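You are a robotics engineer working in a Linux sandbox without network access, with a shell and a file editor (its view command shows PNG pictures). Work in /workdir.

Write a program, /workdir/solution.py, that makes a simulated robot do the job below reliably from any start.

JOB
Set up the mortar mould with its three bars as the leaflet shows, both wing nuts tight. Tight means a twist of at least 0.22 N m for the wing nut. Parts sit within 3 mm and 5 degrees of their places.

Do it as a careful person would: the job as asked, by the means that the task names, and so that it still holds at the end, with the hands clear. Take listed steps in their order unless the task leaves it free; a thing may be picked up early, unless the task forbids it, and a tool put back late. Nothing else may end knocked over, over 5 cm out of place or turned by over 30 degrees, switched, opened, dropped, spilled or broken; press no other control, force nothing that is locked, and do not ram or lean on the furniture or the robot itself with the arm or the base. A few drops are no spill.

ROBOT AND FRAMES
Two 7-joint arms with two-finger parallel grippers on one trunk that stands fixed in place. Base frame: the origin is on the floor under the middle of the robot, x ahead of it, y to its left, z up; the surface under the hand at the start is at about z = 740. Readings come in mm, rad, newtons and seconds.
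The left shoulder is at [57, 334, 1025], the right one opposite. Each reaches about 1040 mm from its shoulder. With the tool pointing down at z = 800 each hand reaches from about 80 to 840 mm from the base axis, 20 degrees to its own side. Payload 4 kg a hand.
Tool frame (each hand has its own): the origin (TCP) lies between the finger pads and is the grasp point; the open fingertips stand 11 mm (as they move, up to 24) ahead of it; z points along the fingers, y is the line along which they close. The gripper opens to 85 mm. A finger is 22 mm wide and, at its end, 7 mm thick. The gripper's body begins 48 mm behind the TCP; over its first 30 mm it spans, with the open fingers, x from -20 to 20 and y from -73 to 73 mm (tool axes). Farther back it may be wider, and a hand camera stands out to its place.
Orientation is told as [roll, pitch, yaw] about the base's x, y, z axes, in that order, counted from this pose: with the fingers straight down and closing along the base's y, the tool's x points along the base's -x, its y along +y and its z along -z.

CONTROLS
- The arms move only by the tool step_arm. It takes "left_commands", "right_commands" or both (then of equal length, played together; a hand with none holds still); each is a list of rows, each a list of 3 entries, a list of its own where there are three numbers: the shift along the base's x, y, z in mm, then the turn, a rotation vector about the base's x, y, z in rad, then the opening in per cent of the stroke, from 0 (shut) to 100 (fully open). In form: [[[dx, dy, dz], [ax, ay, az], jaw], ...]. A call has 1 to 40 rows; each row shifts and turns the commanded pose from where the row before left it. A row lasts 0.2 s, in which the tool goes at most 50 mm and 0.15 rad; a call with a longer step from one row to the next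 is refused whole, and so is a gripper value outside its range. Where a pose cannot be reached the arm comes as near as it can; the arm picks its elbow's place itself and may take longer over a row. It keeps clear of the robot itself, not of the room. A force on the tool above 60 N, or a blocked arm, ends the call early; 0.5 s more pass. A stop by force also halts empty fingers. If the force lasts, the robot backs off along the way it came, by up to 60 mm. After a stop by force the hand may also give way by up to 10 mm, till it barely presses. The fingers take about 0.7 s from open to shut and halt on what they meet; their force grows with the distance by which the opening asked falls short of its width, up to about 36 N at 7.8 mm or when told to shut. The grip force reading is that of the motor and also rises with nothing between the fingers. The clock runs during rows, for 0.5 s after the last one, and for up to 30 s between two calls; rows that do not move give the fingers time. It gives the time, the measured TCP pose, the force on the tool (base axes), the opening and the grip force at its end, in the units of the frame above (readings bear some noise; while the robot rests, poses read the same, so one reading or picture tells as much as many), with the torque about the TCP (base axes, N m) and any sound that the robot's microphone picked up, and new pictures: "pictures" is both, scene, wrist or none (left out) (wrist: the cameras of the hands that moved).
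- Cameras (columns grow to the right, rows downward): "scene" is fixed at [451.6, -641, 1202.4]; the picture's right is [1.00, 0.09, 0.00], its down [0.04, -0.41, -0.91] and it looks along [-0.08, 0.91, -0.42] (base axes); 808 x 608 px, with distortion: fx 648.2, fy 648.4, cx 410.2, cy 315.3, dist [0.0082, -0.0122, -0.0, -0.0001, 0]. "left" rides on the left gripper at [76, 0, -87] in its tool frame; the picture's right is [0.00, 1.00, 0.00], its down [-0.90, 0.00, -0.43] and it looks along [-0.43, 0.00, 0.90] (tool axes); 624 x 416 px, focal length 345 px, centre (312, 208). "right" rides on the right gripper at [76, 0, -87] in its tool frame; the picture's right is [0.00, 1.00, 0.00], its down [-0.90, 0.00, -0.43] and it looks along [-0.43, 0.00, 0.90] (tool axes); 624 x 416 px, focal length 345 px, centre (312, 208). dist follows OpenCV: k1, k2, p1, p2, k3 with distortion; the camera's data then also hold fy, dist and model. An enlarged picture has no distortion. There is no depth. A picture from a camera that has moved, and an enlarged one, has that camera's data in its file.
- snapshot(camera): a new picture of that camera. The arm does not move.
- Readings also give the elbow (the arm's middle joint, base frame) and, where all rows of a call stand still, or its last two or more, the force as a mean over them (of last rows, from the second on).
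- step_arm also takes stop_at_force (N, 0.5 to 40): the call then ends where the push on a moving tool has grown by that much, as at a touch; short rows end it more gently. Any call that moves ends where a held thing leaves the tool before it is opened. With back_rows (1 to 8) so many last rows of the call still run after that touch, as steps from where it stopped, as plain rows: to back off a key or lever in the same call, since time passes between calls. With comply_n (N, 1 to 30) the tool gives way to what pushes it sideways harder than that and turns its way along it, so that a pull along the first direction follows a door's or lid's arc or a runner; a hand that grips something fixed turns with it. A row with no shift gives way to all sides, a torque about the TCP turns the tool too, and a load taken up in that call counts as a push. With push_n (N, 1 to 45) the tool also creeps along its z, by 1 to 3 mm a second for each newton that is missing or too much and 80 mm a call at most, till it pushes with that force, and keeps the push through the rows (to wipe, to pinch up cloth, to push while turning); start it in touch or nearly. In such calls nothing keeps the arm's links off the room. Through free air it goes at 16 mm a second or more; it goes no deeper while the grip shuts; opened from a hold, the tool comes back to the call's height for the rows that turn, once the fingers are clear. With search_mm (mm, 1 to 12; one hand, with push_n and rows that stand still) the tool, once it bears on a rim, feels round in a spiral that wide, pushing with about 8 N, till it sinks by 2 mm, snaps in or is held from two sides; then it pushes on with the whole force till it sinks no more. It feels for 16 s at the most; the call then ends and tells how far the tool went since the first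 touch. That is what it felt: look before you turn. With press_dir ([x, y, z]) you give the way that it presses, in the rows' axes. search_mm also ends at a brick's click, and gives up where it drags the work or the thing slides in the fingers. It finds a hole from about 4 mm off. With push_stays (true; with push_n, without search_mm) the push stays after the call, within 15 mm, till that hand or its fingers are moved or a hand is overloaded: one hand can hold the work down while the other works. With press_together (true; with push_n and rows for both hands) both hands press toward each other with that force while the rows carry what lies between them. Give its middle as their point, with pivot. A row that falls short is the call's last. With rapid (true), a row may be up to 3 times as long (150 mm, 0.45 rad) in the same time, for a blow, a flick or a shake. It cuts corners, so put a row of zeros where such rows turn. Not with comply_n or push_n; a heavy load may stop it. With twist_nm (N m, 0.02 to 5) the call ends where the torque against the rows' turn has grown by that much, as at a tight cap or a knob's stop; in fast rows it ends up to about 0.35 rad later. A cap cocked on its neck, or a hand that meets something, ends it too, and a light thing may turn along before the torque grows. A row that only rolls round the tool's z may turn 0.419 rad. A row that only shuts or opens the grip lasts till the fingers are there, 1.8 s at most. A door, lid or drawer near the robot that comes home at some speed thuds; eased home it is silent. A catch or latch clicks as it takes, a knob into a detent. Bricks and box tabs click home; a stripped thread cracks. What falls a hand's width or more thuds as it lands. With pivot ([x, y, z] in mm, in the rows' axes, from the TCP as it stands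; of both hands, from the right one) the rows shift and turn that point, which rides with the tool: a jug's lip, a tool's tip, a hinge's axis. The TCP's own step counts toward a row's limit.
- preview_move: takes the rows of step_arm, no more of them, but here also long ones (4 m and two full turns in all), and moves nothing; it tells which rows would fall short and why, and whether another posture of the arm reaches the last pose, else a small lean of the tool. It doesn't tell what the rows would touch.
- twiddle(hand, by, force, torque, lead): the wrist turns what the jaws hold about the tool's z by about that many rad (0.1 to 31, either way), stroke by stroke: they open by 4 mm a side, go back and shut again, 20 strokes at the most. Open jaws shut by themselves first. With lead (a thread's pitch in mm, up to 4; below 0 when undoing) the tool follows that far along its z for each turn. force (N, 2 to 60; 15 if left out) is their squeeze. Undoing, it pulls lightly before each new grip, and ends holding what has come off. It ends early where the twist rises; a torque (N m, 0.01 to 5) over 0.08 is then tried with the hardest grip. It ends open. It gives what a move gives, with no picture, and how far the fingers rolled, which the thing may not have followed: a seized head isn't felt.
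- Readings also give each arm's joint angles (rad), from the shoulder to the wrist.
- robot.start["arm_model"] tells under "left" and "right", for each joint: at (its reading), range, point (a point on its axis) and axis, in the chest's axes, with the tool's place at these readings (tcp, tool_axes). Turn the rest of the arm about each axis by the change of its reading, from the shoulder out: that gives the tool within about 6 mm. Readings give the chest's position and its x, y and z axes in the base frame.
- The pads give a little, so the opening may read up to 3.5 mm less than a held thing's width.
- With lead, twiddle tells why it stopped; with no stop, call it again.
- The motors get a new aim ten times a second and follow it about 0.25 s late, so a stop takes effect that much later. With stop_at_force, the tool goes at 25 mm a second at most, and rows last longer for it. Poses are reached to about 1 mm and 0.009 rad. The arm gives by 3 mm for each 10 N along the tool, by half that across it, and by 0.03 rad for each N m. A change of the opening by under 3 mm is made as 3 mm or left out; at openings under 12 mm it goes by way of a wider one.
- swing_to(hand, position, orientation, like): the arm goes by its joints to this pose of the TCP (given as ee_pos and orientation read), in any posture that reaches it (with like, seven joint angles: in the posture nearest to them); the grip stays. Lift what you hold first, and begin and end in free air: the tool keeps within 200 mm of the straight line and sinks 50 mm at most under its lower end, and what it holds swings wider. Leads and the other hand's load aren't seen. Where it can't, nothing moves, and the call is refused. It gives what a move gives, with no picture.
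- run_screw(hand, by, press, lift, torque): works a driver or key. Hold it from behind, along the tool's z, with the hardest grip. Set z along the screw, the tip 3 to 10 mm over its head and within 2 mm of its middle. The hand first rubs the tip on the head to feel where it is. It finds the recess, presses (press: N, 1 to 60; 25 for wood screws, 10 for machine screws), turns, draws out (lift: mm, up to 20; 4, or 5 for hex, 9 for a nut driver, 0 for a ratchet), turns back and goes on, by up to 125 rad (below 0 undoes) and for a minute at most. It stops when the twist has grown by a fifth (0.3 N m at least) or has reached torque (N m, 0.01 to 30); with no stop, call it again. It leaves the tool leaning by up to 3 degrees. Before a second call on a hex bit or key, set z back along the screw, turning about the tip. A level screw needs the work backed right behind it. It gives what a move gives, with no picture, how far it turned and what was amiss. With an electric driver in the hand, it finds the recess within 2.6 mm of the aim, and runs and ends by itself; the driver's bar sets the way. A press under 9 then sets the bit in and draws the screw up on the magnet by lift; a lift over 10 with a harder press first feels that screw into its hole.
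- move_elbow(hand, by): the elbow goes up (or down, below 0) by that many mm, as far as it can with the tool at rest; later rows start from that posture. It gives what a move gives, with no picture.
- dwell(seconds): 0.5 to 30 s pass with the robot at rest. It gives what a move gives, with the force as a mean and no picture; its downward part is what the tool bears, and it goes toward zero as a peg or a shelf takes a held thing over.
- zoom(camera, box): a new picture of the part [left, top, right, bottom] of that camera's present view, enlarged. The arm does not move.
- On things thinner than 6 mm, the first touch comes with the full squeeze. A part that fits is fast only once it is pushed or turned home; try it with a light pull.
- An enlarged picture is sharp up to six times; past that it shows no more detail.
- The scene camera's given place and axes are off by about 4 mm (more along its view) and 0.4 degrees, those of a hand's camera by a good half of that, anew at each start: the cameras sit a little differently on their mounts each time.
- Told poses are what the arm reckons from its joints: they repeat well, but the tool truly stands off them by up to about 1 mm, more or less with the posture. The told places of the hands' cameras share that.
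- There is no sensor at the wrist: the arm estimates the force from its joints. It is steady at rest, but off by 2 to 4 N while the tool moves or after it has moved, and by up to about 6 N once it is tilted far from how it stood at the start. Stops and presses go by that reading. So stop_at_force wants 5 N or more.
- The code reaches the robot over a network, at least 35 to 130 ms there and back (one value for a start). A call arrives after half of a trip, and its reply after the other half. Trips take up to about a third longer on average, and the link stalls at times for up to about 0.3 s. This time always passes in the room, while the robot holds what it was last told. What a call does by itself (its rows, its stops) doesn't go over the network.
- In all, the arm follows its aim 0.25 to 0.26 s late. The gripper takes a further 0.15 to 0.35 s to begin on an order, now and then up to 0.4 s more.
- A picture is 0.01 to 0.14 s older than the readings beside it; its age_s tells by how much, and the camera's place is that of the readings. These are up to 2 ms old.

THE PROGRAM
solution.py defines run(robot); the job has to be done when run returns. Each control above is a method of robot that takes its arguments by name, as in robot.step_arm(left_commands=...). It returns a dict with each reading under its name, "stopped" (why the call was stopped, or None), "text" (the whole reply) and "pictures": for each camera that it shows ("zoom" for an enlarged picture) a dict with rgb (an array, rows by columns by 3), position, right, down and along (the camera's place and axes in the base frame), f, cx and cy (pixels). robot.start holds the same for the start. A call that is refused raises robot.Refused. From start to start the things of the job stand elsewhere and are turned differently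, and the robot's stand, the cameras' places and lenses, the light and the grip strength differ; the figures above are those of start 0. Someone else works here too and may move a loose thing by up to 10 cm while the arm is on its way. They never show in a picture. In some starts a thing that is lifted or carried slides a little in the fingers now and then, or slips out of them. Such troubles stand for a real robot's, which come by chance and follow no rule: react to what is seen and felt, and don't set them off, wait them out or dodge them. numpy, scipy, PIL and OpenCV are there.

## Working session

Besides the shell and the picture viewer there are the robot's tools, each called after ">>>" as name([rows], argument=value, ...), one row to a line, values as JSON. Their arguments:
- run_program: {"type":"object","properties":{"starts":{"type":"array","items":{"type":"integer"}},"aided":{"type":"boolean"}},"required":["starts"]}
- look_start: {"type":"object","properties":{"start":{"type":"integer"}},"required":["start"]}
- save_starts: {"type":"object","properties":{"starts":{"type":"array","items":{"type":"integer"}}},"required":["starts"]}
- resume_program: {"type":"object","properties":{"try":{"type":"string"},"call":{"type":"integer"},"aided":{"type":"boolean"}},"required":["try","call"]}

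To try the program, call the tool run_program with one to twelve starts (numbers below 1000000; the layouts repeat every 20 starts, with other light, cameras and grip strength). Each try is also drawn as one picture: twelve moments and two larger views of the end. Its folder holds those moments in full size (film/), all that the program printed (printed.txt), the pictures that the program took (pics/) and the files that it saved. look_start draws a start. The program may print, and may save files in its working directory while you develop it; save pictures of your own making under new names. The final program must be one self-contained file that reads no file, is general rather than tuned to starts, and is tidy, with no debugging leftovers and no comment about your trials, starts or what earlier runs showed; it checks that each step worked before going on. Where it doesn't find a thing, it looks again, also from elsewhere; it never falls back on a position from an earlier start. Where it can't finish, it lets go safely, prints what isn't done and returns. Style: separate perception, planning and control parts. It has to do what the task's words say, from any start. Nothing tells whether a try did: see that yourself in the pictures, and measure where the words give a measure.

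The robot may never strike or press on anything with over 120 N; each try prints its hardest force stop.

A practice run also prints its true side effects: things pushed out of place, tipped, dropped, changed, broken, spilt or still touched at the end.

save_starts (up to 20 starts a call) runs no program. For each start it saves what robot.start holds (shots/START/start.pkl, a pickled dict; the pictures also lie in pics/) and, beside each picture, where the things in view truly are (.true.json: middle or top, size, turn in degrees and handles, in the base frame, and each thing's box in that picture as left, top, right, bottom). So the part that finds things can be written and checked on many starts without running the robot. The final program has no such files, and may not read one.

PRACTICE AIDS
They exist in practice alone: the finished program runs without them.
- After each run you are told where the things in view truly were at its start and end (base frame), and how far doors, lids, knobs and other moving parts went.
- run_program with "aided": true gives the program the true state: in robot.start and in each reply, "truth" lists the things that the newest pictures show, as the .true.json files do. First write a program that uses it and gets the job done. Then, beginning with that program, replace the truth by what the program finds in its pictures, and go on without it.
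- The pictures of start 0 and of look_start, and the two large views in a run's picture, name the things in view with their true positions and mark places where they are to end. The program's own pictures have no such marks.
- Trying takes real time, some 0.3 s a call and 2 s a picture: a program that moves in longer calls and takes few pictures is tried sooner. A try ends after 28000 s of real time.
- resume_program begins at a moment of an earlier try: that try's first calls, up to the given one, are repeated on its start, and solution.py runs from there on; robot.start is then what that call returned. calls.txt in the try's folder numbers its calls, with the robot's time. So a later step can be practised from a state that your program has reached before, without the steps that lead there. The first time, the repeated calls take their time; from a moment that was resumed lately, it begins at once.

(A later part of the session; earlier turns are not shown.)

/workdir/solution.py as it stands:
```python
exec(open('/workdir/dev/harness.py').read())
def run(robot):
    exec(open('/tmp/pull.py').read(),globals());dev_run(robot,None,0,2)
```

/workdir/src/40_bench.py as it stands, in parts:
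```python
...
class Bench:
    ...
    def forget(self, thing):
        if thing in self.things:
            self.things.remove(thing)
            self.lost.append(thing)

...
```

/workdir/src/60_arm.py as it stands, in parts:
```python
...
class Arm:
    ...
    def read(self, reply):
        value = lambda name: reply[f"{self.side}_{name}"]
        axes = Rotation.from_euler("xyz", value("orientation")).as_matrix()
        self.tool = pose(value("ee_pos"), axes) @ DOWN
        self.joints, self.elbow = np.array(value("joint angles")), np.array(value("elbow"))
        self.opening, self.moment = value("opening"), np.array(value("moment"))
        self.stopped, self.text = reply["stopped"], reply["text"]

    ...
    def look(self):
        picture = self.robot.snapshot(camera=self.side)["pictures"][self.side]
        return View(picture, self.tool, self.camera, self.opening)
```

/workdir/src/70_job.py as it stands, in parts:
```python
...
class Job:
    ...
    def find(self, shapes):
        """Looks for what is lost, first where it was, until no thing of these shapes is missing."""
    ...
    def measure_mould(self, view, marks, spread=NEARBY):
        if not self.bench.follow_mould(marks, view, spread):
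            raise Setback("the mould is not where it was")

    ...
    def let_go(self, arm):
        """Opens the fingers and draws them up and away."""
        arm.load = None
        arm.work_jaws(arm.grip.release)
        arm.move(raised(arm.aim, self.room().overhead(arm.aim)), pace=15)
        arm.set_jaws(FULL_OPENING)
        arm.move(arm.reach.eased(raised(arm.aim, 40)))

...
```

```bash
cd /workdir; W=185 ./lg runs/056_start17 | grep -v "plan 0.0s none" | awk '!/s plan / || !seen[$1]++' | grep -v "s #[0-9]* follow " | cut -c1-185 | head -110
```

```text
0 0s == 0 the base within reach
30 74s revise1 edge 625.00 10 views; lost all
30 74s accept bar guide 0.76 ; hopper frame 0.72 ; mould base 0.63 ; wall 0.60 ; wall 0.57 ; wing nut 0.48 ; wing nut 0.45 ; bar holder 0.44 ; divider holder 0.43 | rejected wall 0.38 w
30 74s accept divider 0.42 ; divider 0.40 ; yellow bar 0.40 ; black bar 0.39 ; divider 0.39 ; divider 0.38 ; black bar 0.38 | rejected black bar 0.00 yellow bar 0.00 yellow bar 0.00
30 74s revised in 28s; lost []
35 116s #1 follow_mould mould sup 0.97 n163 [-0.5 0.7 -0.2 -0.5 0.2 1.1]
42 130s #2 follow_mould mould sup 0.56 n152 [ 0.9 -1.7 0.3 0.2 -0.1 -9.1]
42 130s == 1 a wall on its pins
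42 130s plan 0.4s wall left 0.16 grip[0.0 0.0 39.5 | 180.0 0.0 -0.0] 0
44 133s #3 follow_mould mould sup 0.66 n251 [-2.9 -0.6 -0.9 0.4 0.7 -5.4]
53 148s picked F[0.4 0. 1.4] M[ 0.05 0.13 -0.41] op12.0 q7 1.37
55 154s ! step_arm stopped in row 15 (left hand): the held thing left the tool; the commanded pose is now the measured one [] [586.2, 134.5, 823.0] [-0.1, -0.6, 1.9] False
55 154s PRINT Setback with a wall on its pins: the left arm stopped: the wall slipped out.
71 185s revise2 edge 625.00 3 views; lost ['wall']
71 185s accept | rejected wall 0.08
71 185s accept wall 0.49 [588.4 141.1 757.7 | -90.0 0.0 -2.4] | rejected wall 0.29 wall 0.26 wall 0.25
71 185s searched in 10s; lost []
71 185s plan 0.1s none wall
83 220s picked F[-1.3 1.9 -7.3] M[-0.42 -0.38 -0.16] op40.0 q7 -1.47
87 231s #12 follow_load wall sup 0.94 n127 [ 0.3 -0. -0.1 -0. 0.4 -0.5]
87 231s #13 follow_load wall sup 0.94 n127 [ 0.3 -0. -0.1 -0. 0.4 -0.3]
89 234s #14 follow_load wall sup 0.94 n127 [ 0. -0. -0. 0.1 -0. 0.3]
89 234s #15 follow_load wall sup 0.95 n127 [-0. -0. -0. 0.1 -0. 0.1]
93 241s set down wall [490.0 -270.0 834.0 | -0.0 90.0 0.0]
93 241s plan 0.2s wall left 0.28 grip[0.0 0.0 39.5 | 180.0 0.0 -0.0] 0
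104 264s picked F[ 1.3 2.8 -4.9] M[-0.45 0.41 -0.33] op12.0 q7 1.95
107 271s #20 follow_load wall sup 0.93 n108 [-0.2 -0.2 0.1 0.3 -1.8 -5.5]
107 271s #21 follow_load wall sup 0.93 n108 [-0.2 -0.2 0.1 0.3 -1.7 -5.5]
107 271s #22 follow_mould mould sup 0.88 n94 [-0. 0.3 -0.2 0. -0. 4.5]
110 273s #23 follow_load wall sup 0.94 n108 [-0. 0. 0. -0.1 0.2 -0.3]
110 273s #24 follow_load wall sup 0.94 n108 [-0. 0. 0. -0.1 0.3 -0.3]
110 273s #25 follow_mould mould sup 0.89 n85 [-0. 0.2 -0.2 0. 0. 1.8]
112 280s ! step_arm stopped in row 3 (left hand): it sank and bears again, or is held from two sides; the commanded pose is now the measured one [] [585.3, 136.3, 799.2] [0.7, 0.7, -1.6
112 280s search ['the left tool went since the first touch: [-2.6, 2.3, -5.4]', 'stopped in row 3 (left hand): it sank and bears again, or is held from two sides; the commanded pose is 
115 284s #26 follow_load wall sup 0.95 n102 [-0.9 -0. 0.1 -0.2 47.4 0.8]
115 284s #27 follow_load wall sup 0.95 n102 [-0.9 -0. 0.1 -0.2 47.3 0.8]
115 284s #28 follow_mould mould sup 0.95 n82 [ 0.1 -0.2 -0.2 0. -0. 2.1]
119 288s #29 follow_load wall sup 0.94 n104 [-1.3 0.1 -0.3 -0.6 54.1 -1.8]
119 288s #30 follow_load wall sup 0.94 n104 [-1.3 0.1 -0.3 -0.6 54.2 -1.8]
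119 288s #31 follow_mould mould sup 0.83 n92 [ 0. -0. -0.4 0. -0.1 3.4]
124 303s ! step_arm stopped in row 3 (left hand): it sank and bears again, or is held from two sides; the commanded pose is now the measured one [] [584.9, 128.5, 792.6] [1.1, 1.7, -0.3
124 303s search ['the left tool went since the first touch: [-1.2, -5.2, -11.8]', 'stopped in row 3 (left hand): it sank and bears again, or is held from two sides; the commanded pose i
124 303s inserted [ -0. -4.8 0.3 2.1 -15.2 50.6] F[ 1.1 1.7 -0.3] M[-0.1 0.45 -0.2 ] op12.0 q7 -0.23
128 308s #32 follow_mould mould sup 0.69 n211 [-2.5 -0.4 -0.4 0.3 0.2 -7.3]
128 308s #33 above_seat wall sup 0.18 n268 [-1.8 -0.6 0.2 0.4 -0.3 4.8]
128 308s #34 above_seat wall sup 0.16 n258 [ 0. -0. 18.6 6.2 15.1 1.1]
128 308s above_seat wall None
128 308s PRINT Setback with a wall on its pins: the wall is not in its place.
141 335s revise3 edge 625.00 3 views; lost ['wall']
141 335s accept | rejected wall 0.14
141 335s accept wall 0.48 [586.4 128.3 751.8 | -0.0 0.0 0.7] | rejected wall 0.48 wall 0.31 wall 0.24
141 335s searched in 9s; lost []
141 335s plan 0.3s wall left 0.00 grip[0.0 0.0 39.5 | 180.0 0.0 -0.0] 0
150 361s picked F[ 1.5 0.9 -7.1] M[-0.09 0.43 -0.15] op12.0 q7 -0.20
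152 363s #39 follow_load wall sup 0.94 n118 [-0.1 -0.1 0. 0.1 -7.4 0.5]
152 363s #40 follow_load wall sup 0.94 n119 [-0.1 -0.1 0. 0.1 -7.3 0.5]
152 363s #41 follow_mould mould sup 0.84 n96 [-0. 0.6 -0.3 0. -0. 6.6]
155 366s #42 follow_load wall sup 0.95 n119 [ 0. -0. 0. -0.1 -0.2 0. ]
155 366s #43 follow_load wall sup 0.95 n119 [ 0. -0. 0. -0.1 -0.2 0. ]
155 366s #44 follow_mould mould sup 0.87 n88 [ 0.2 0. -0.5 0. -0.1 0.4]
158 374s ! step_arm stopped in row 3 (left hand): it sank and bears again, or is held from two sides; the commanded pose is now the measured one [] [587.2, 130.6, 790.1] [1.4, -0.6, -2.
158 374s search ['the left tool went since the first touch: [-4.2, -2.4, -12.0]', 'stopped in row 3 (left hand): it sank and bears again, or is held from two sides; the commanded pose i
158 374s inserted [-5.1 -2.8 0.5 -7.6 34.2 30.5] F[ 1.4 -0.6 -2.7] M[ 0.11 0.12 -0.2 ] op12.0 q7 -0.17
162 379s #45 follow_mould mould sup 0.73 n211 [-0.9 -0.4 -0.5 0.2 0.4 -6.8]
162 379s #46 above_seat wall sup 0.37 n228 [ 0.1 -2.2 -0. 1.6 -0.1 25.5]
162 379s #47 above_seat wall sup 0.26 n228 [-0.2 -0.5 14.6 32.9 5.3 14.4]
162 379s above_seat wall None
162 379s PRINT Setback with a wall on its pins: the wall is not in its place.
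175 405s revise4 edge 625.00 3 views; lost ['wall']
175 405s accept | rejected wall 0.19
175 405s accept wall 0.48 [584.7 130.3 751.8 | 0.0 0.0 -0.4] | rejected wall 0.48 wall 0.46 wall 0.46
175 405s searched in 10s; lost []
175 405s plan 0.3s wall left 0.00 grip[0.0 0.0 39.5 | 180.0 0.0 -0.0] 0
184 431s picked F[-0.7 0.2 -6.3] M[ 0.02 0.1 -0.17] op12.0 q7 -0.21
186 433s #52 follow_load wall sup 0.95 n116 [ 0.2 0. 0.1 -0.1 -5.8 0.1]
186 433s #53 follow_load wall sup 0.95 n116 [ 0.2 0. 0.1 -0.1 -5.8 0.1]
186 433s #54 follow_mould mould sup 0.84 n98 [-0. 0.6 -0.2 0. 0.1 8. ]
188 435s #55 follow_load wall sup 0.95 n116 [ 0.1 -0. 0.1 -0.1 -1.5 -0.2]
188 435s #56 follow_load wall sup 0.95 n116 [ 0.1 -0. 0.1 -0.1 -1.5 -0.2]
188 435s #57 follow_mould mould sup 0.91 n85 [-0. -0.4 -0.3 0. -0. -0.1]
190 442s ! step_arm stopped in row 3 (left hand): it sank and bears again, or is held from two sides; the commanded pose is now the measured one [] [589.0, 133.3, 798.0] [-1.0, -0.4, -3
190 442s search ['the left tool went since the first touch: [-2.7, 0.9, -5.4]', 'stopped in row 3 (left hand): it sank and bears again, or is held from two sides; the commanded pose is 
193 445s #58 follow_load wall sup 0.92 n118 [-0.8 -0. -0. -0.1 43.4 -0.8]
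193 445s #59 follow_load wall sup 0.92 n118 [-0.8 -0. -0. -0.1 43.4 -0.8]
193 445s #60 follow_mould mould sup 0.93 n81 [ 0. 0.3 -0.3 0. -0. -0.2]
197 449s #61 follow_load wall sup 0.95 n113 [-0.5 -0.1 -0.1 0.1 23. -0.1]
197 449s #62 follow_load wall sup 0.94 n113 [-0.6 -0.1 -0.1 0.1 23.4 -0.1]
197 449s #63 follow_mould mould sup 0.85 n90 [ 0. -0.2 -0.3 0. -0. 0.6]
202 460s ! step_arm stopped in row 3 (left hand): it sank and bears again, or is held from two sides; the commanded pose is now the measured one [] [587.5, 132.8, 797.9] [1.4, 0.3, -3.4
202 460s search ['the left tool went since the first touch: [-3.1, 0.3, -5.6]', 'stopped in row 3 (left hand): it sank and bears again, or is held from two sides; the commanded pose is 
205 463s #64 follow_load wall sup 0.93 n115 [-1.2 0.1 0.2 -0.6 70.9 -1.4]
205 463s #65 follow_load wall sup 0.93 n115 [-1.2 0.1 0.2 -0.6 70.9 -1.3]
205 463s #66 follow_mould mould sup 0.91 n83 [ 0. 0. -0.2 0. -0. -0.2]
208 466s #67 follow_load wall sup 0.95 n112 [-0.6 -0.1 -0.1 0.2 25.9 1.9]
208 466s #68 follow_load wall sup 0.95 n112 [-0.6 -0.1 -0.1 0.2 25.9 1.9]
208 466s #69 follow_mould mould sup 0.83 n89 [ 0. -0. -0.4 0. -0. 0.4]
213 477s ! step_arm stopped in row 3 (left hand): it sank and bears again, or is held from two sides; the commanded pose is now the measured one [] [583.4, 129.6, 791.5] [-1.3, 1.9, -1.
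213 477s search ['the left tool went since the first touch: [-3.8, -3.6, -11.9]', 'stopped in row 3 (left hand): it sank and bears again, or is held from two sides; the commanded pose i
213 477s inserted [ -6.2 -4.2 0.6 -11.9 40.6 28.8] F[-1.3 1.9 -1.5] M[-0.36 0.04 -0.11] op12.0 q7 -0.23
217 482s #70 follow_mould mould sup 0.73 n211 [-2.8 -0.1 -0.5 0.2 0.5 -6.1]
217 482s #71 above_seat wall sup 0.14 n252 [ 0.3 -0.1 -0.4 0.1 -0.3 -19.6]
217 482s #72 above_seat wall sup 0.16 n226 [-0.7 -0.2 26. 15.8 -5.6 4.5]
217 482s above_seat wall None
217 482s PRINT Setback with a wall on its pins: the wall is not in its place.
230 508s revise5 edge 625.00 3 views; lost ['wall']
230 508s accept | rejected wall 0.15
230 508s accept wall 0.47 [585.4 129.4 751.6 | 0.0 0.0 -0.5] | rejected wall 0.45 wall 0.45 wall 0.32
230 508s searched in 11s; lost []
230 508s plan 0.3s wall left 0.00 grip[0.0 0.0 39.5 | 180.0 0.0 -0.0] 0
239 534s picked F[-0.6 1.6 -5.7] M[-0.04 0.08 -0.4 ] op12.0 q7 -0.17
```

View /workdir/runs/056_start17/film.png

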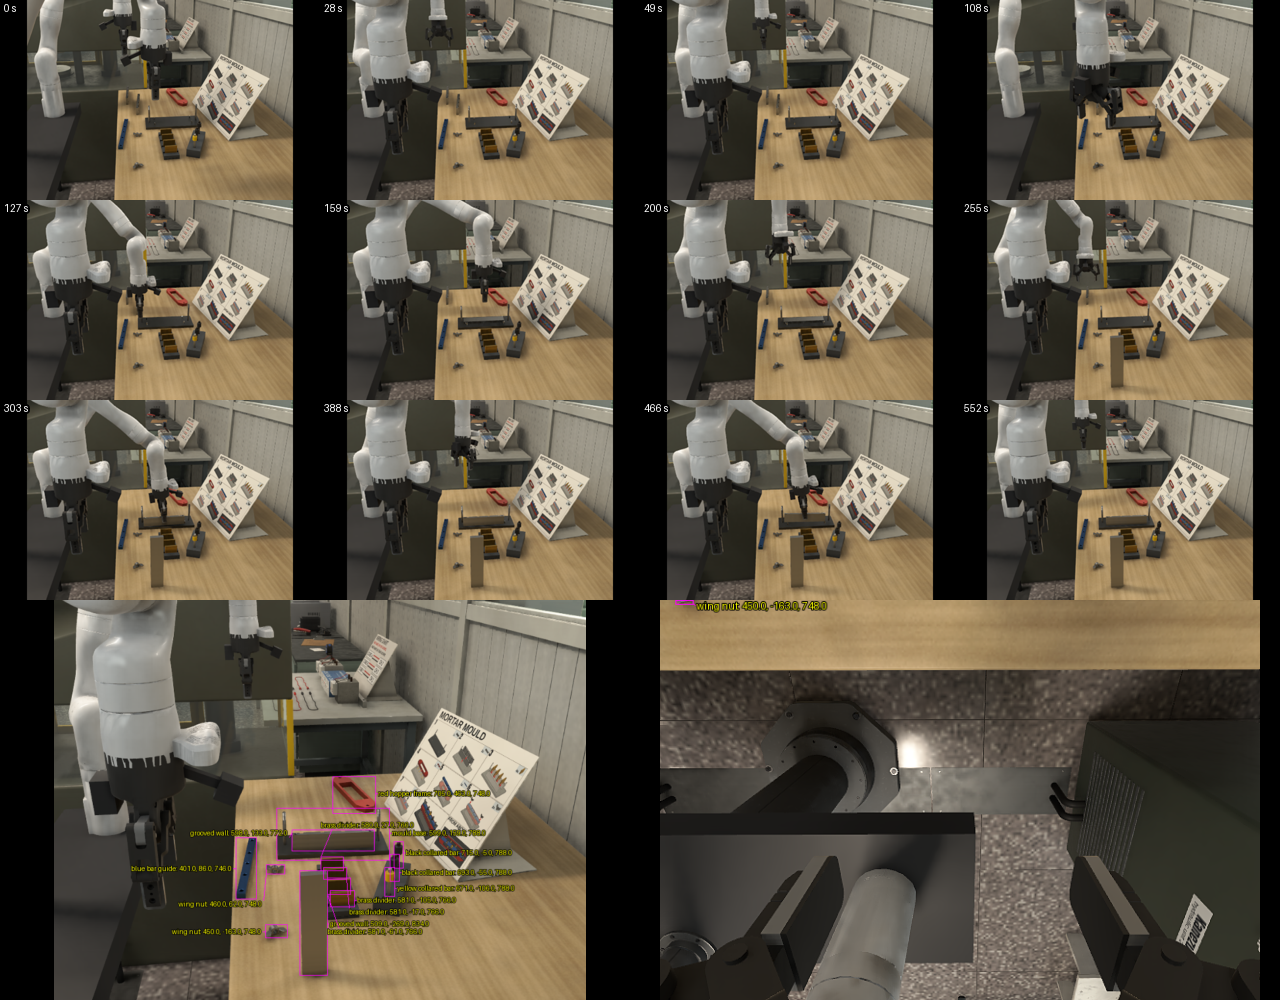

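```bash
cd /workdir && ls && cat build && grep -n "def bring_within_reach" -A60 src/70_job.py
```

```text
build
dev
devsol
good_037.py
good_045.py
good_055.py
lg
pics
runs
shots
solution.py
src
src_old2
src_old3
src_old4
src_old5
src_old6
src_old7
src_old8
start0
summ.py
#!/bin/bash
cd /workdir; cat src/*.py > solution.py; python3 -m pyflakes solution.py 2>/dev/null; wc -l solution.py
262:    def bring_within_reach(self):
263-        """Draws the bare base a little nearer by one stud if no hand could work at the other."""
264-        self.find((BASE,))
265-        base = self.bench.base
266-        if plan := plan_pull(self.reaches, base, self.room(base)):
267-            side, hold, move = plan
268-            arm = self.arms[side]
269-            self.hover(arm, base.frame @ hold, 70)
270-            self.measure_mould(arm.look(), KIT)
271-            arm.grip = STUD_GRIPS[0]
272-            arm.set_jaws(arm.grip.opening)
273-            if not arm.move(raised(base.frame @ hold, 65), base.frame @ hold, pace=5, stop_at_force=10):
274-                raise Setback("the hand met something on its way down to the stud")
275-            arm.work_jaws(0)
276-            arm.move(pose(move) @ arm.aim, pace=5)
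277-            base.frame = pose(move) @ base.frame
278-            self.let_go(arm)
279-            self.measure_mould(arm.look(), KIT)
280-
281-    def fetch(self, step):
282-        """Picks up a part for the step so that it can be built in; gives the arm and the seat."""
283-        bench = self.bench
284-        for _ in range(6):
285-            self.find((BASE, step.shape))
286-            parts = bench.next_up(step.shape)
287-            goals = [raised(bench.base.frame @ seat, step.entry - step.depth) for seat in step.seats]
288-            seats = (goals, step.depth + 20, building_grips)
289-            if plan := self.plan(parts, seats):
290-                arm = self.arms[plan.side]
291-                if self.measurer is not arm:
292-                    self.hover(arm, plan.end @ plan.grip.hold, 70)
293-                    self.measure_mould(arm.look(), KIT)
294-                    self.measurer = arm
295-                self.pick(plan)
296-                return arm, step.seats[plan.goal]
297-            if not any(plan_transfer(self.reaches, Thing(step.shape, goal), self.room(*parts), *seats)
298-                       for goal in goals):
299-                for reach in self.reaches.values():
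300-                    reach.troubles.clear()
301-                raise Setback(f"no hand can work at the {step.shape.name}'s place", 3)
302-            self.rearrange(parts, seats)
303-        raise Setback(f"no hand can bring the {step.shape.name} to its place", 3)
304-
305-    def insert(self, arm, step, seat):
306-        """Lowers the load into the seat, as far as the fingers have room to go along."""
307-        def above(height, spot=(0, 0)):
308-            return raised(self.bench.base.frame @ shift(*spot) @ seat, height) @ arm.hold
309-
310-        def height():
311-            return arm.tool[2, 3] - above(0)[2, 3]
312-
313-        arm.load.holder, arm.load.seat = self.bench.base, seat
314-        self.travel(arm, above(step.entry + 18, step.vantage))
315-        room, low = self.room(arm.load), step.entry - step.depth
316-        while low > 0 and room.clearance(above(low - 1), arm.grip.release) > 2.5:
317-            low -= 1
318-        for probe in PROBES:
319-            for spot in (step.vantage, probe):
320-                view = arm.look()
321-                self.measure_hold(arm, view)
322-                self.measure_mould(view, step.marks, NEARBY / 2)
```

```bash
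cd /workdir && sed -n 1,262p src/70_job.py
```

```text
# ======================================================================================
# Control: the job
# ======================================================================================

STATIONS = {
    "left": [(400, 100, 90), (400, 310, 90), (400, 520, 90), (570, 560, 270), (570, 350, 270),
             (570, 140, 270)],
    "right": [(400, -330, 90), (400, -110, 90), (570, -70, 270), (570, -280, 270)],
}
ROUNDS = [(0, 0, 0), (70, -90, 90), (130, -30, 0), (0, -50, -90)]
SURVEY_HEIGHT = 1040.0
PARKED = {"left": level(420, 520, SURVEY_HEIGHT, np.pi) @ DOWN, "right": level(320, -440, SURVEY_HEIGHT, np.pi) @ DOWN}
TRIES = 14
RUN_DOWN = 9.2 * np.pi
SNUG, TIGHT = 0.38, 0.7  # N m as felt; the arm's estimate of a twist can be some 0.3 off.
PROBES = [(0, 0), (0, 0), (1, 0), (-1, 0), (0, 1), (0, -1)]


class Job:
    def __init__(self, robot):
        self.arms = {side: Arm(robot, side) for side in ("left", "right")}
        self.reaches = {side: arm.reach for side, arm in self.arms.items()}
        self.bench = Bench()
        self.measurer = None

    # ---- moving about

    def room(self, *without):
        bench = self.bench
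        things = [thing for thing in bench.things + bench.lost if thing.frame is not None and thing not in without]
        return Room(things, bench.table, bench.left_edge + 40, bench.spots)

    def travel(self, arm, goal):
        """Takes the hand to the goal, with the other one out of its way."""
        for other in self.arms.values():
            parked = other.reach.eased(PARKED[other.side])
            if other is not arm and distance(other.aim, parked) > 50:
                self.go(other, parked)
        self.go(arm, goal)

    def go(self, arm, goal):
        load = arm.load.shape.solids_at(inverse(arm.hold)) if arm.load else ()
        opening = max(arm.opening, arm.jaw * FULL_OPENING / 100)
        poses = route(arm.reach, arm.aim, goal, arm.joints[6], self.room(arm.load), opening, load)
        if poses is None:
            raise Setback(f"the {arm.side} arm has no free way")
        for stage in np.array_split(poses, 1 + len(poses) // 12):
            arm.move(*stage)
            arm.keep_elbow_up()

    def hover(self, arm, tool, height):
        """Takes the open hand to the lowest free pose that is at least height above the given one."""
        room = self.room()
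        for up in range(height, 400, 15):
            goal = arm.reach.eased(raised(tool, up))
            if room.clearance(goal, FULL_OPENING) > 14:
                arm.set_jaws(FULL_OPENING)
                return self.travel(arm, goal)
        raise Setback(f"the {arm.side} hand has no room")

    # ---- finding things

    def survey(self, dx=0, dy=0, dyaw=0):
        """Pictures of the whole table from above."""
        views = []
        for side, stations in STATIONS.items():
            arm = self.arms[side]
            arm.set_jaws(FULL_OPENING)
            own = []
            for x, y, yaw in stations:
                self.travel(arm, arm.reach.eased(level(x + dx, y + dy, SURVEY_HEIGHT, (yaw + dyaw) * DEG) @ DOWN))
                own.append(arm.look())
                if not len(self.bench.spots):
                    arm.camera.wood = wood_colour(own)
                    self.bench.note_edge(own[-1])
                    for reach in self.reaches.values():
                        reach.leftmost = self.bench.left_edge - 110
            if not len(self.bench.spots):
                mount_from_pads(own)
            views += own
        return views

    def look_round(self, place, radius):
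        """Searches the table round a place, from three sides; the hand leans toward a far one."""
        arm = min(self.arms.values(), key=lambda arm: np.linalg.norm(place - arm.reach.shoulder))
        way = (place - arm.reach.shoulder) * (1, 1, 0)
        lean = turn(np.clip((np.linalg.norm(way) - 700) / 400, 0, 0.7) * np.cross(unit(way), Z))
        tools = [shift(*place[:2], self.bench.table) @ lean @ level(0, 0, 190, yaw * DEG) @ DOWN
                 for yaw in range(0, 360, 30)]
        views = []
        for roll in (-2.0, 0.0, 2.0):
            self.hover(arm, min(tools, key=lambda tool: abs(arm.reach.roll(tool) - roll)), 0)
            views.append(arm.look())
        self.bench.search(views, (place[:2] - radius, place[:2] + radius))

    def find(self, shapes):
        """Looks for what is lost, first where it was, until no thing of these shapes is missing."""
        def missing():
            return [thing.name for thing in bench.lost if thing.shape in shapes]

        bench = self.bench
        for thing in list(bench.lost):
            if thing in bench.lost and thing.frame is not None:
                self.look_round(thing.middle(), 160)
        for offsets in ROUNDS:
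            if not missing():
                return
            views = self.survey(*offsets)
            if not len(bench.spots):
                bench.map_table(views)
            bench.revise(views, WORK_AREA)
            for place in bench.hints(views) if missing() else ():
                if missing():
                    self.look_round(place, 70)
        if missing():
            raise Setback(f"the {missing()[0]} is not to be seen", TRIES // 2)

    def measure_mould(self, view, marks, spread=NEARBY):
        if not self.bench.follow_mould(marks, view, spread):
            raise Setback("the mould is not where it was")

    def measure_hold(self, arm, view):
        if not self.bench.follow_load(arm.load, arm.tool @ inverse(arm.hold), view):
            raise Setback(f"the {arm.load.name} is not seen between the fingers")
        arm.hold = inverse(arm.load.frame) @ arm.tool

    # ---- taking up and setting down

    def plan(self, things, rung):
        plans = [plan_transfer(self.reaches, thing, self.room(thing), *rung) for thing in things]
        return min(filter(None, plans), key=lambda plan: plan.cost, default=None)

    def rehearse(self, arm, plan):
        """Makes sure, before anything is gripped, that the arm can go the whole way."""
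        start, end = plan.frame @ plan.grip.hold, plan.end @ plan.grip.hold
        way = [raised(start, plan.thing.lift()), raised(end, plan.entry)]
        across = route(arm.reach, *way, arm.joints[6], self.room(plan.thing), plan.grip.width,
                       plan.thing.shape.solids_at(inverse(plan.grip.hold)))
        if across is None or not arm.can_follow([start, way[0], *across, end]):
            arm.reach.troubles.append(end)
            raise Setback(f"the {arm.side} arm cannot go that way with the {plan.thing.name}")

    def pick(self, plan):
        """Takes a thing up; gives the pose that it is to end in. Until it is held, the grip counts as a
        trouble, so that the next try prefers another."""
        arm, thing, grip = self.arms[plan.side], plan.thing, plan.grip
        thing.frame = plan.frame
        arm.reach.troubles.append(thing.frame @ grip.hold)
        self.hover(arm, thing.frame @ grip.hold, 70)
        self.rehearse(arm, plan)
        for height in (Room([thing]).overhead(thing.frame @ grip.hold), 0):
            if (not self.bench.follow(thing, arm.look()) or angle_between(plan.frame, thing.frame) > 0.45
                    or self.room(thing).clearance(thing.frame @ grip.hold, grip.opening) < -1.0):
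                arm.reach.troubles.pop()
                raise Setback(f"the {thing.name} is not where it was")
            arm.grip = grip
            arm.set_jaws(grip.opening)
            if not arm.move(raised(thing.frame @ grip.hold, height), pace=5, stop_at_force=10):
                self.bench.forget(thing)
                raise Setback(f"the hand met something on its way down to the {thing.name}")
        arm.work_jaws(0)
        if thing.shape is NUT and arm.opening < grip.width - 20:
            plan = rolled_on(plan)
            thing.frame, arm.grip = plan.frame, plan.grip
        if not arm.holding():
            self.bench.forget(thing)
            raise Setback(f"the fingers missed the {thing.name}")
        arm.reach.troubles.pop()
        lift = thing.lift()
        off_centre = (inverse(arm.tool) @ thing.frame @ arm.grip.hold)[1, 3]
        arm.load, arm.origin = thing, Thing(thing.shape, thing.frame, thing.holder, thing.seat)
        arm.hold = inverse(thing.frame) @ arm.tool @ shift(y=off_centre)
        thing.holder = thing.seat = None
        arm.move(raised(arm.aim, lift), pace=8)
        return plan.end

    def let_go(self, arm):
        """Opens the fingers and draws them up and away."""
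        arm.load = None
        arm.work_jaws(arm.grip.release)
        arm.move(raised(arm.aim, self.room().overhead(arm.aim)), pace=15)
        arm.set_jaws(FULL_OPENING)
        arm.move(arm.reach.eased(raised(arm.aim, 40)))

    def set_down(self, arm, goal):
        """Leaves the load as goal (a Thing) says."""
        entry = goal.lift()
        self.travel(arm, raised(goal.frame, entry + 5) @ arm.hold)
        for height in (entry - 8, 0):
            self.bench.follow_load(arm.load, arm.tool @ inverse(arm.hold), arm.look())
            arm.hold = inverse(arm.load.frame) @ arm.tool
            if not arm.move(raised(goal.frame, height) @ arm.hold, pace=2, stop_at_force=7):
                break
        if goal.holder and (arm.tool - goal.frame @ arm.hold)[2, 3] > 5:
            arm.feel_in(4)
        self.bench.put(arm.load, goal.frame, goal.holder, goal.seat)
        self.let_go(arm)

    def drag(self, thing):
        """Draws a thing that cannot be gripped into the open, by pressing on it with shut fingers."""
        plan = plan_drag(self.reaches, thing, self.room(thing))
        if plan is None:
            self.bench.forget(thing)
            raise Setback(f"the {thing.name} cannot be gripped where it lies")
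        side, tool, move = plan
        arm = self.arms[side]
        self.hover(arm, tool, 50)
        if not self.bench.follow(thing, arm.look()):
            raise Setback(f"the {thing.name} is not where it was")
        self.bench.forget(thing)
        arm.work_jaws(0)
        arm.move(raised(tool, 10), pace=5, stop_at_force=10)
        arm.move(raised(arm.aim, -14), pace=2, stop_at_force=6)
        arm.move(pose(move) @ arm.aim, pace=5, push_n=10, press_dir=[0, 0, -1])
        thing.frame, arm.aim = pose(move) @ thing.frame, arm.tool
        arm.move(raised(arm.aim, 30))

    def next_move(self, things, ladder):
        """A transfer of one of the things to a place on the ladder's last rung from which the first
        can be reached, rung by rung. A rung is its places, the height of entry and the grips to use."""
        while plan := self.plan(things, ladder[-1]):
            if len(ladder) == 1 or any(self.next_move([Thing(plan.thing.shape, plan.end)], ladder[:rungs])
                                       for rungs in range(1, len(ladder))):
                return plan
            ladder[-1][0].pop(plan.goal)
        return None

    def rearrange(self, things, seats):
        """Moves one of the things so that it is a step nearer to the seats (the ladder's first rung)."""
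        shape, ladder = things[0].shape, [seats]
        as_it_lies = squared(shape, shape.laid(things[0].frame))
        for rest, grips_on in [*((rest, any_grips) for rest in RESTS[shape]), (as_it_lies, scant_grips)]:
            ladder.append((self.room().resting_places(shape, rest, things[0].middle()), 20, grips_on))
            if plan := self.next_move(things, ladder):
                return self.set_down(self.arms[plan.side], Thing(shape, self.pick(plan)))
        self.drag(things[0])

    def free_hands(self):
        """Puts back what is still held, draws the hands up and parks them."""
        for arm in self.arms.values():
            if (load := arm.load) and arm.holding():
                self.set_down(arm, arm.origin)
                if load.holder:  # It may have stuck askew in there.
                    self.bench.forget(load)
            if arm.load:
                arm.load.frame = arm.tool @ inverse(arm.hold)
                self.bench.forget(arm.load)
            if arm.jaw < 100:
                self.let_go(arm)
            if arm.aim[2, 3] < SURVEY_HEIGHT - 40:
                with suppress(Setback):
                    arm.move(arm.reach.eased(raised(arm.aim, SURVEY_HEIGHT - arm.aim[2, 3])))
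        for side in ("right", "left"):
            arm = self.arms[side]
            with suppress(Setback):
                arm.swing(arm.reach.eased(PARKED[side]))

    # ---- building in

    def bring_within_reach(self):
```

```bash
cd /workdir && sed -n 322,700p src/70_job.py; cat src/90_main.py
```

```text
                self.measure_mould(view, step.marks, NEARBY / 2)
                arm.trim(above(step.entry + 3, spot))
            arm.aim = above(step.entry + 3, probe)
            arm.move(above(low or -2, probe), pace=2, stop_at_force=8)
            if height() > step.entry - 4:
                arm.feel_in(2)
            short, beyond = step.entry - 4 > height() > step.entry - step.depth + 3, low and height() < low - 1
            if short or beyond:
                arm.move(raised(arm.aim, low - height()), pace=2, stop_at_force=20)
            if height() < step.entry - step.depth + 3:
                return
            arm.move(above(step.entry + 4, probe), above(step.entry + 4, step.vantage), pace=5)
        raise Setback(f"the {step.shape.name} does not go in")

    def inspect(self, part, marks, sides=()):
        """How far the part stands above its seat, as seen from above or from so far to its sides.
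        The arm that measured last does it, unless the part is hard for it to reach."""
        def strain(arm):
            return min(arm.reach.strain(tool) for tool in tools)

        tools = [part.frame @ grip.hold for grip in GRIPS[part.shape] if not grip.cost]
        if self.measurer is None or strain(self.measurer) > 0.8:
            self.measurer = min(self.arms.values(), key=strain)
        arm, views = self.measurer, []
        tool = min(tools, key=lambda tool: abs(arm.reach.roll(tool)))
        for side in sides or (0,):
            if side or distance(arm.aim, part.frame) > 200:
                self.hover(arm, tool @ shift(y=side), 70)
            views.append(arm.look())
            self.measure_mould(views[-1], marks)
        height = self.bench.above_seat(part, views)
        if height is None:
            raise Setback(f"the {part.name} is not in its place")
        return height

    def build_in(self, step):
        bench = self.bench
        self.find((BASE, step.shape))
        part, placed = bench.seated(step.shape, step.seats[0]), False
        if part is None:
            arm, seat = self.fetch(step)
            part, placed = arm.load, True
            self.insert(arm, step, seat)
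            bench.put(part, bench.base.frame @ seat, bench.base, seat)
            self.let_go(arm)
        height = self.inspect(part, step.marks, step.sides)
        if height > step.slack:
            bench.put(part, part.frame)
            raise Setback(f"the {part.name} stands {height:.0f} mm above its seat")
        if part.shape is NUT and placed:
            self.screw(self.measurer, part, RUN_DOWN, np.pi, SNUG)

    def screw(self, arm, nut, angle, piece, limit):
        """Turns a nut on by its boss, a piece at a time, until the twist is at the limit or the angle is done.

        Once the nut is down, the pads slip until a finger bears on a wing and the piece is stopped.
        The twist is what the hand feels then, less what it feels once it is open.
        """
        arm.grip = GRIPS[NUT][0]
        aligned = raised(self.bench.base.frame @ nut.seat, 1) @ arm.grip.hold
        start = plan_strokes(arm.reach, self.room(nut), aligned)
        stroke, turned, twist = (yaw_of(start) - yaw_of(aligned)) % np.pi, 0.0, 0.0
        self.hover(arm, start @ turn(stroke * Z), 40)
        arm.set_jaws(CLEAR_OF_WINGS)
        if not arm.move(start @ turn(stroke * Z), pace=5, stop_at_force=10):
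            raise Setback("the hand met something on its way down to the wing nut")
        while turned < angle and twist < limit:
            if stroke > np.pi - 0.2:
                arm.roll(-np.pi)
                arm.keep_elbow_up()
                stroke -= np.pi
                arm.trim(start @ turn(stroke * Z))
            arm.work_jaws(0)
            if not arm.holding():
                self.bench.refute(nut)
                raise Setback("the fingers missed the wing nut")
            before, push = yaw_of(arm.aim), {"push_n": 5} if piece > 1 and turned < np.pi else {}
            stopped = not arm.roll(min(piece, np.pi - stroke), piece / 16, twist_nm=0.9 * limit, **push)
            if stopped:
                arm.roll(0.06)
            step, felt = wrap(before - yaw_of(arm.aim) - 1) + 1, arm.moment[2]
            arm.work_jaws(CLEAR_OF_WINGS)
            twist = felt - arm.moment[2] if stopped else 0.0
            stroke, turned = stroke + step, turned + step
        self.let_go(arm)
        return twist

    def tighten(self):
        """Both nuts are nearly down by now; one tightened alone would lever the far end up."""
        self.find((BASE, NUT))
        for step in STEPS:
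            if step.shape is NUT and not self.bench.seated(NUT, step.seats[0]):
                self.build_in(step)
        nuts = sorted(self.bench.mould((NUT,)), key=lambda nut: distance(nut.frame, self.measurer.aim))
        for nut in nuts + nuts[:1]:
            self.inspect(nut, (BASE, FRAME, GUIDE))
            twist = self.screw(self.measurer, nut, 2 * RUN_DOWN, np.pi / 4, TIGHT)
            if twist < TIGHT:
                raise Setback("a wing nut does not come tight")
            print(f"Wing nut {nuts.index(nut) + 1} holds against {twist:.1f} N m.")
        for nut in nuts:
            if self.inspect(nut, (BASE, FRAME, GUIDE)) > 3:
                raise Setback("a wing nut is stuck above the guide")

    # ---- the whole job

    def tasks(self):
        tasks = [("the base within reach", self.bring_within_reach)]
        tasks += [(step.title, partial(self.build_in, step)) for step in STEPS]
        tasks.insert(-len(BAR_HOLES), ("both wing nuts tight", self.tighten))
        return tasks

    def carry_out(self, title, task):
        tries = 0
        while tries < TRIES:
            try:
                if tries or not self.bench.things:
                    self.free_hands()
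                task()
                return True
            except Setback as setback:
                print(f"Setback with {title}: {setback}.")
                tries += setback.tries
        return False

    def withdraw(self):
        for _ in range(3):
            try:
                return self.free_hands()
            except Setback as setback:
                print(f"Setback with clearing the hands: {setback}.")


def run(robot):
    job = Job(robot)
    tasks = job.tasks()
    while tasks and job.carry_out(*tasks[0]):
        tasks.pop(0)
    job.withdraw()
    print("Not done: " + "; ".join(title for title, _ in tasks) if tasks else "The mould is set up.")
```

```bash
cd /workdir && grep -n "def forget" -A22 src/40_bench.py; grep -n "def search" -A45 src/40_bench.py; grep -n "def follow_mould" -A30 src/40_bench.py; grep -n "def base" -B1 -A6 src/40_bench.py; cat /tmp/pull.py
```

```text
165:    def forget(self, thing):
166-        if thing in self.things:
167-            self.things.remove(thing)
168-            self.lost.append(thing)
169-
170-    def revise(self, views, area):
171-        """Follows the things that have shifted, forgets those that are gone and seeks lost ones in likely places."""
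172-        for thing in [thing for thing in self.things if not thing.holder and thing.shape in KIT]:
173-            found = fit(thing.shape, thing.frame, views, others=self.solids(thing))
174-            if found.seen > len(thing.shape.edges) / 4 and found.support < self.GONE:
175-                self.forget(thing)
176-            elif found.seen > len(thing.shape.edges) / 4 and found.support > 2 * self.GONE:
177-                self.put(thing, self.settled(thing.shape, found.frame))
178-        self.accept(self.on_table(views, area), views)
179-        self.accept([*self.in_slots(views), *self.in_seats(views)], views)
180-
181-    def search(self, views, area):
182-        """As revise, but with close views in which lost parts can be made out however they lie."""
183-        self.revise(views, area)
184-        for _ in range(2):
185-            self.accept(self.astray(views, area), views, self.CROWDING)
186-
187-    def hints(self, views):
181:    def search(self, views, area):
182-        """As revise, but with close views in which lost parts can be made out however they lie."""
183-        self.revise(views, area)
184-        for _ in range(2):
185-            self.accept(self.astray(views, area), views, self.CROWDING)
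186-
187-    def hints(self, views):
188-        """The few places in the work area where lost parts most seem to lie."""
189-        places = []
190-        for _, seen in self.ranked(self.astray(views, WORK_AREA), views, self.CROWDING):
191-            if all(np.linalg.norm(seen.middle() - place) > 80 for place in places):
192-                places.append(seen.middle())
193-        return places[:4]
194-
195-    def wanted(self, shape):
196-        return [thing for thing in self.lost if thing.shape is shape]
197-
198-    def on_table(self, views, area):
199-        """Likely places of fixtures, and of parts not seen so far, as they are laid out; each with its merit."""
200-        for stance in LAID_OUT:
201-            if any(thing.frame is None or thing.shape not in COLOURS for thing in self.wanted(stance.shape)):
202-                for score, frame in candidates(stance, views, area, self.table, 8):
203-                    found = fit_either_way(stance.shape, frame, views)
204-                    yield score * found.support, Thing(stance.shape, self.settled(stance.shape, found.frame))
205-
206-    def astray(self, views, area):
207-        """Likely places of lost parts, however they lie; each with its merit."""
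208-        shapes, solids = [shape for shape in COLOURS if self.wanted(shape)], self.solids()
209-        clues = [Clues(view, self.things, solids, self.top) for view in views if shapes]
210-        for tile in tiles(area):
211-            grid = level_grid(tile, self.table, 40.0).reshape(-1, 3)
212-            shown = {clue: (clue.view.shows(grid, solids) & self.is_open(grid)).mean() for clue in clues}
213-            near = [clue for clue in sorted(clues, key=shown.get)[-4:] if shown[clue] > 0.03]
214-            ground = Ground(near, solids, self.table, tile, self.is_open) if len(near) > 1 else None
215-            for shape in shapes if ground else ():
216-                for frame in likely_poses(shape, near, ground, self.random):
217-                    found = self.fit_fallen(shape, frame, [clue.view for clue in near], solids)
218-                    votes, seen = novelty(shape, found.frame[None], near).ravel()
219-                    part = Thing(shape, self.settled(shape, found.frame))
220-                    yield 0.8 * found.support * votes / max(seen, 70) * self.is_open(part.middle()[None])[0], part
221-
222-    def fit_fallen(self, shape, frame, views, solids):
223-        """Fits a part as resting on the bare table, unless it is clearly propped up by something."""
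224-        free = fit_either_way(shape, frame, views, ANYHOW, solids, axes=pose(apply(frame, shape.middle)))
225-        frame = shift(*apply(free.frame, shape.middle)[:2], self.table) @ shape.laid(free.frame)
226-        rested = fit_either_way(shape, frame, views, others=solids, trials=lattice((6, 1.5), (6, 1.5), 0, 0, 0, 0))
320:    def follow_mould(self, shapes, view, spread=NEARBY):
321-        """Measures the mould by its parts of these shapes; tells whether it is still there."""
322-        parts, whole = self.mould(shapes), Shape("mould")
323-        for part in parts:
324-            whole.join(part.shape, pose() if part is self.base else part.seat)
325-        flat = level(*self.base.frame[:2, 3], self.table, yaw_of(self.base.frame))
326-        found = fit(whole, flat, [view], spread, self.solids(*parts), reaches=(6, 3, 2))
327-        if found.support < self.GONE:
328-            self.forget(self.base)
329-            return False
330-        self.put(self.base, found.frame)
331-        return True
332-
333-    def follow_load(self, thing, expected, view):
334-        """Measures a thing that may have slid between the fingers; tells whether it is seen there."""
335-        spread = IN_HAND * (1, 1, 1, 3, 1, 3) if thing.shape in BARS else IN_HAND
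336-        near, far = (fit(thing.shape, expected, [view], spread, axes=view.tool @ shift(z=12),
337-                         reaches=(4, 3, 2), trials=trials)
338-                     for trials in (lattice((3, 0.5), 0, (2, 1), 0, (0.04, 0.02), 0),
339-                                    lattice((8, 1), 0, (12, 1.5), 0, (0.24, 0.03), 0)))
340-        found = far if far.support > near.support + 0.08 else near
341-        thing.frame = found.frame if found.support >= self.GONE else expected
342-        return found.support >= self.GONE
343-
344-    def fit_over_seat(self, part, views):
345-        """Fits a part that is in its seat, or stuck on the way there; a nut may be turned any way."""
346-        def fitted(spread, rise, yaw=0):
347-            return fit(part.shape, self.base.frame @ part.seat @ turn(yaw * DEG * Z), views, spread,
348-                       self.solids(part), trials=lattice(0, 0, (rise, 1), 0, 0, 0) + rise * np.eye(6)[2])
349-
350-        if part.shape is NUT:
_src=open('/workdir/src/50_planning.py').read()
exec(_src[_src.index('def plan_pull'):_src.index('CLEAR_OF_WINGS =')].replace('> 0.97','> 0.9'),globals())
```

```bash
cd /workdir && python3 - <<'E'
p='src/70_job.py'
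s=open(p).read()
a="""            self.let_go(arm)
            self.measure_mould(arm.look(), KIT)

    def fetch"""
b="""            self.let_go(arm)
            self.bench.forget(base)  # It lags behind the hand by an unknown way.
            self.find((BASE,))

    def fetch"""
assert s.count(a)==1
open(p,'w').write(s.replace(a,b))
E
./build && cp solution.py good_057.py && grep -n "truth\|open(\|pickle\|import " solution.py
```

```text
2277 solution.py
5:import itertools
6:from contextlib import suppress
7:from dataclasses import dataclass, field, replace
8:from functools import cached_property, lru_cache, partial
10:import cv2
11:import numpy as np
12:from scipy import ndimage
13:from scipy.spatial import ConvexHull
14:from scipy.spatial.transform import Rotation
832:        self.odds = (np.minimum(agreed, 0.03) + 1e-4) * is_open(self.spots)
1104:            shown = {clue: (clue.view.shows(grid, solids) & self.is_open(grid)).mean() for clue in clues}
1112:                    yield 0.8 * found.support * votes / max(seen, 70) * self.is_open(part.middle()[None])[0], part
1121:    def is_open(self, points):
```

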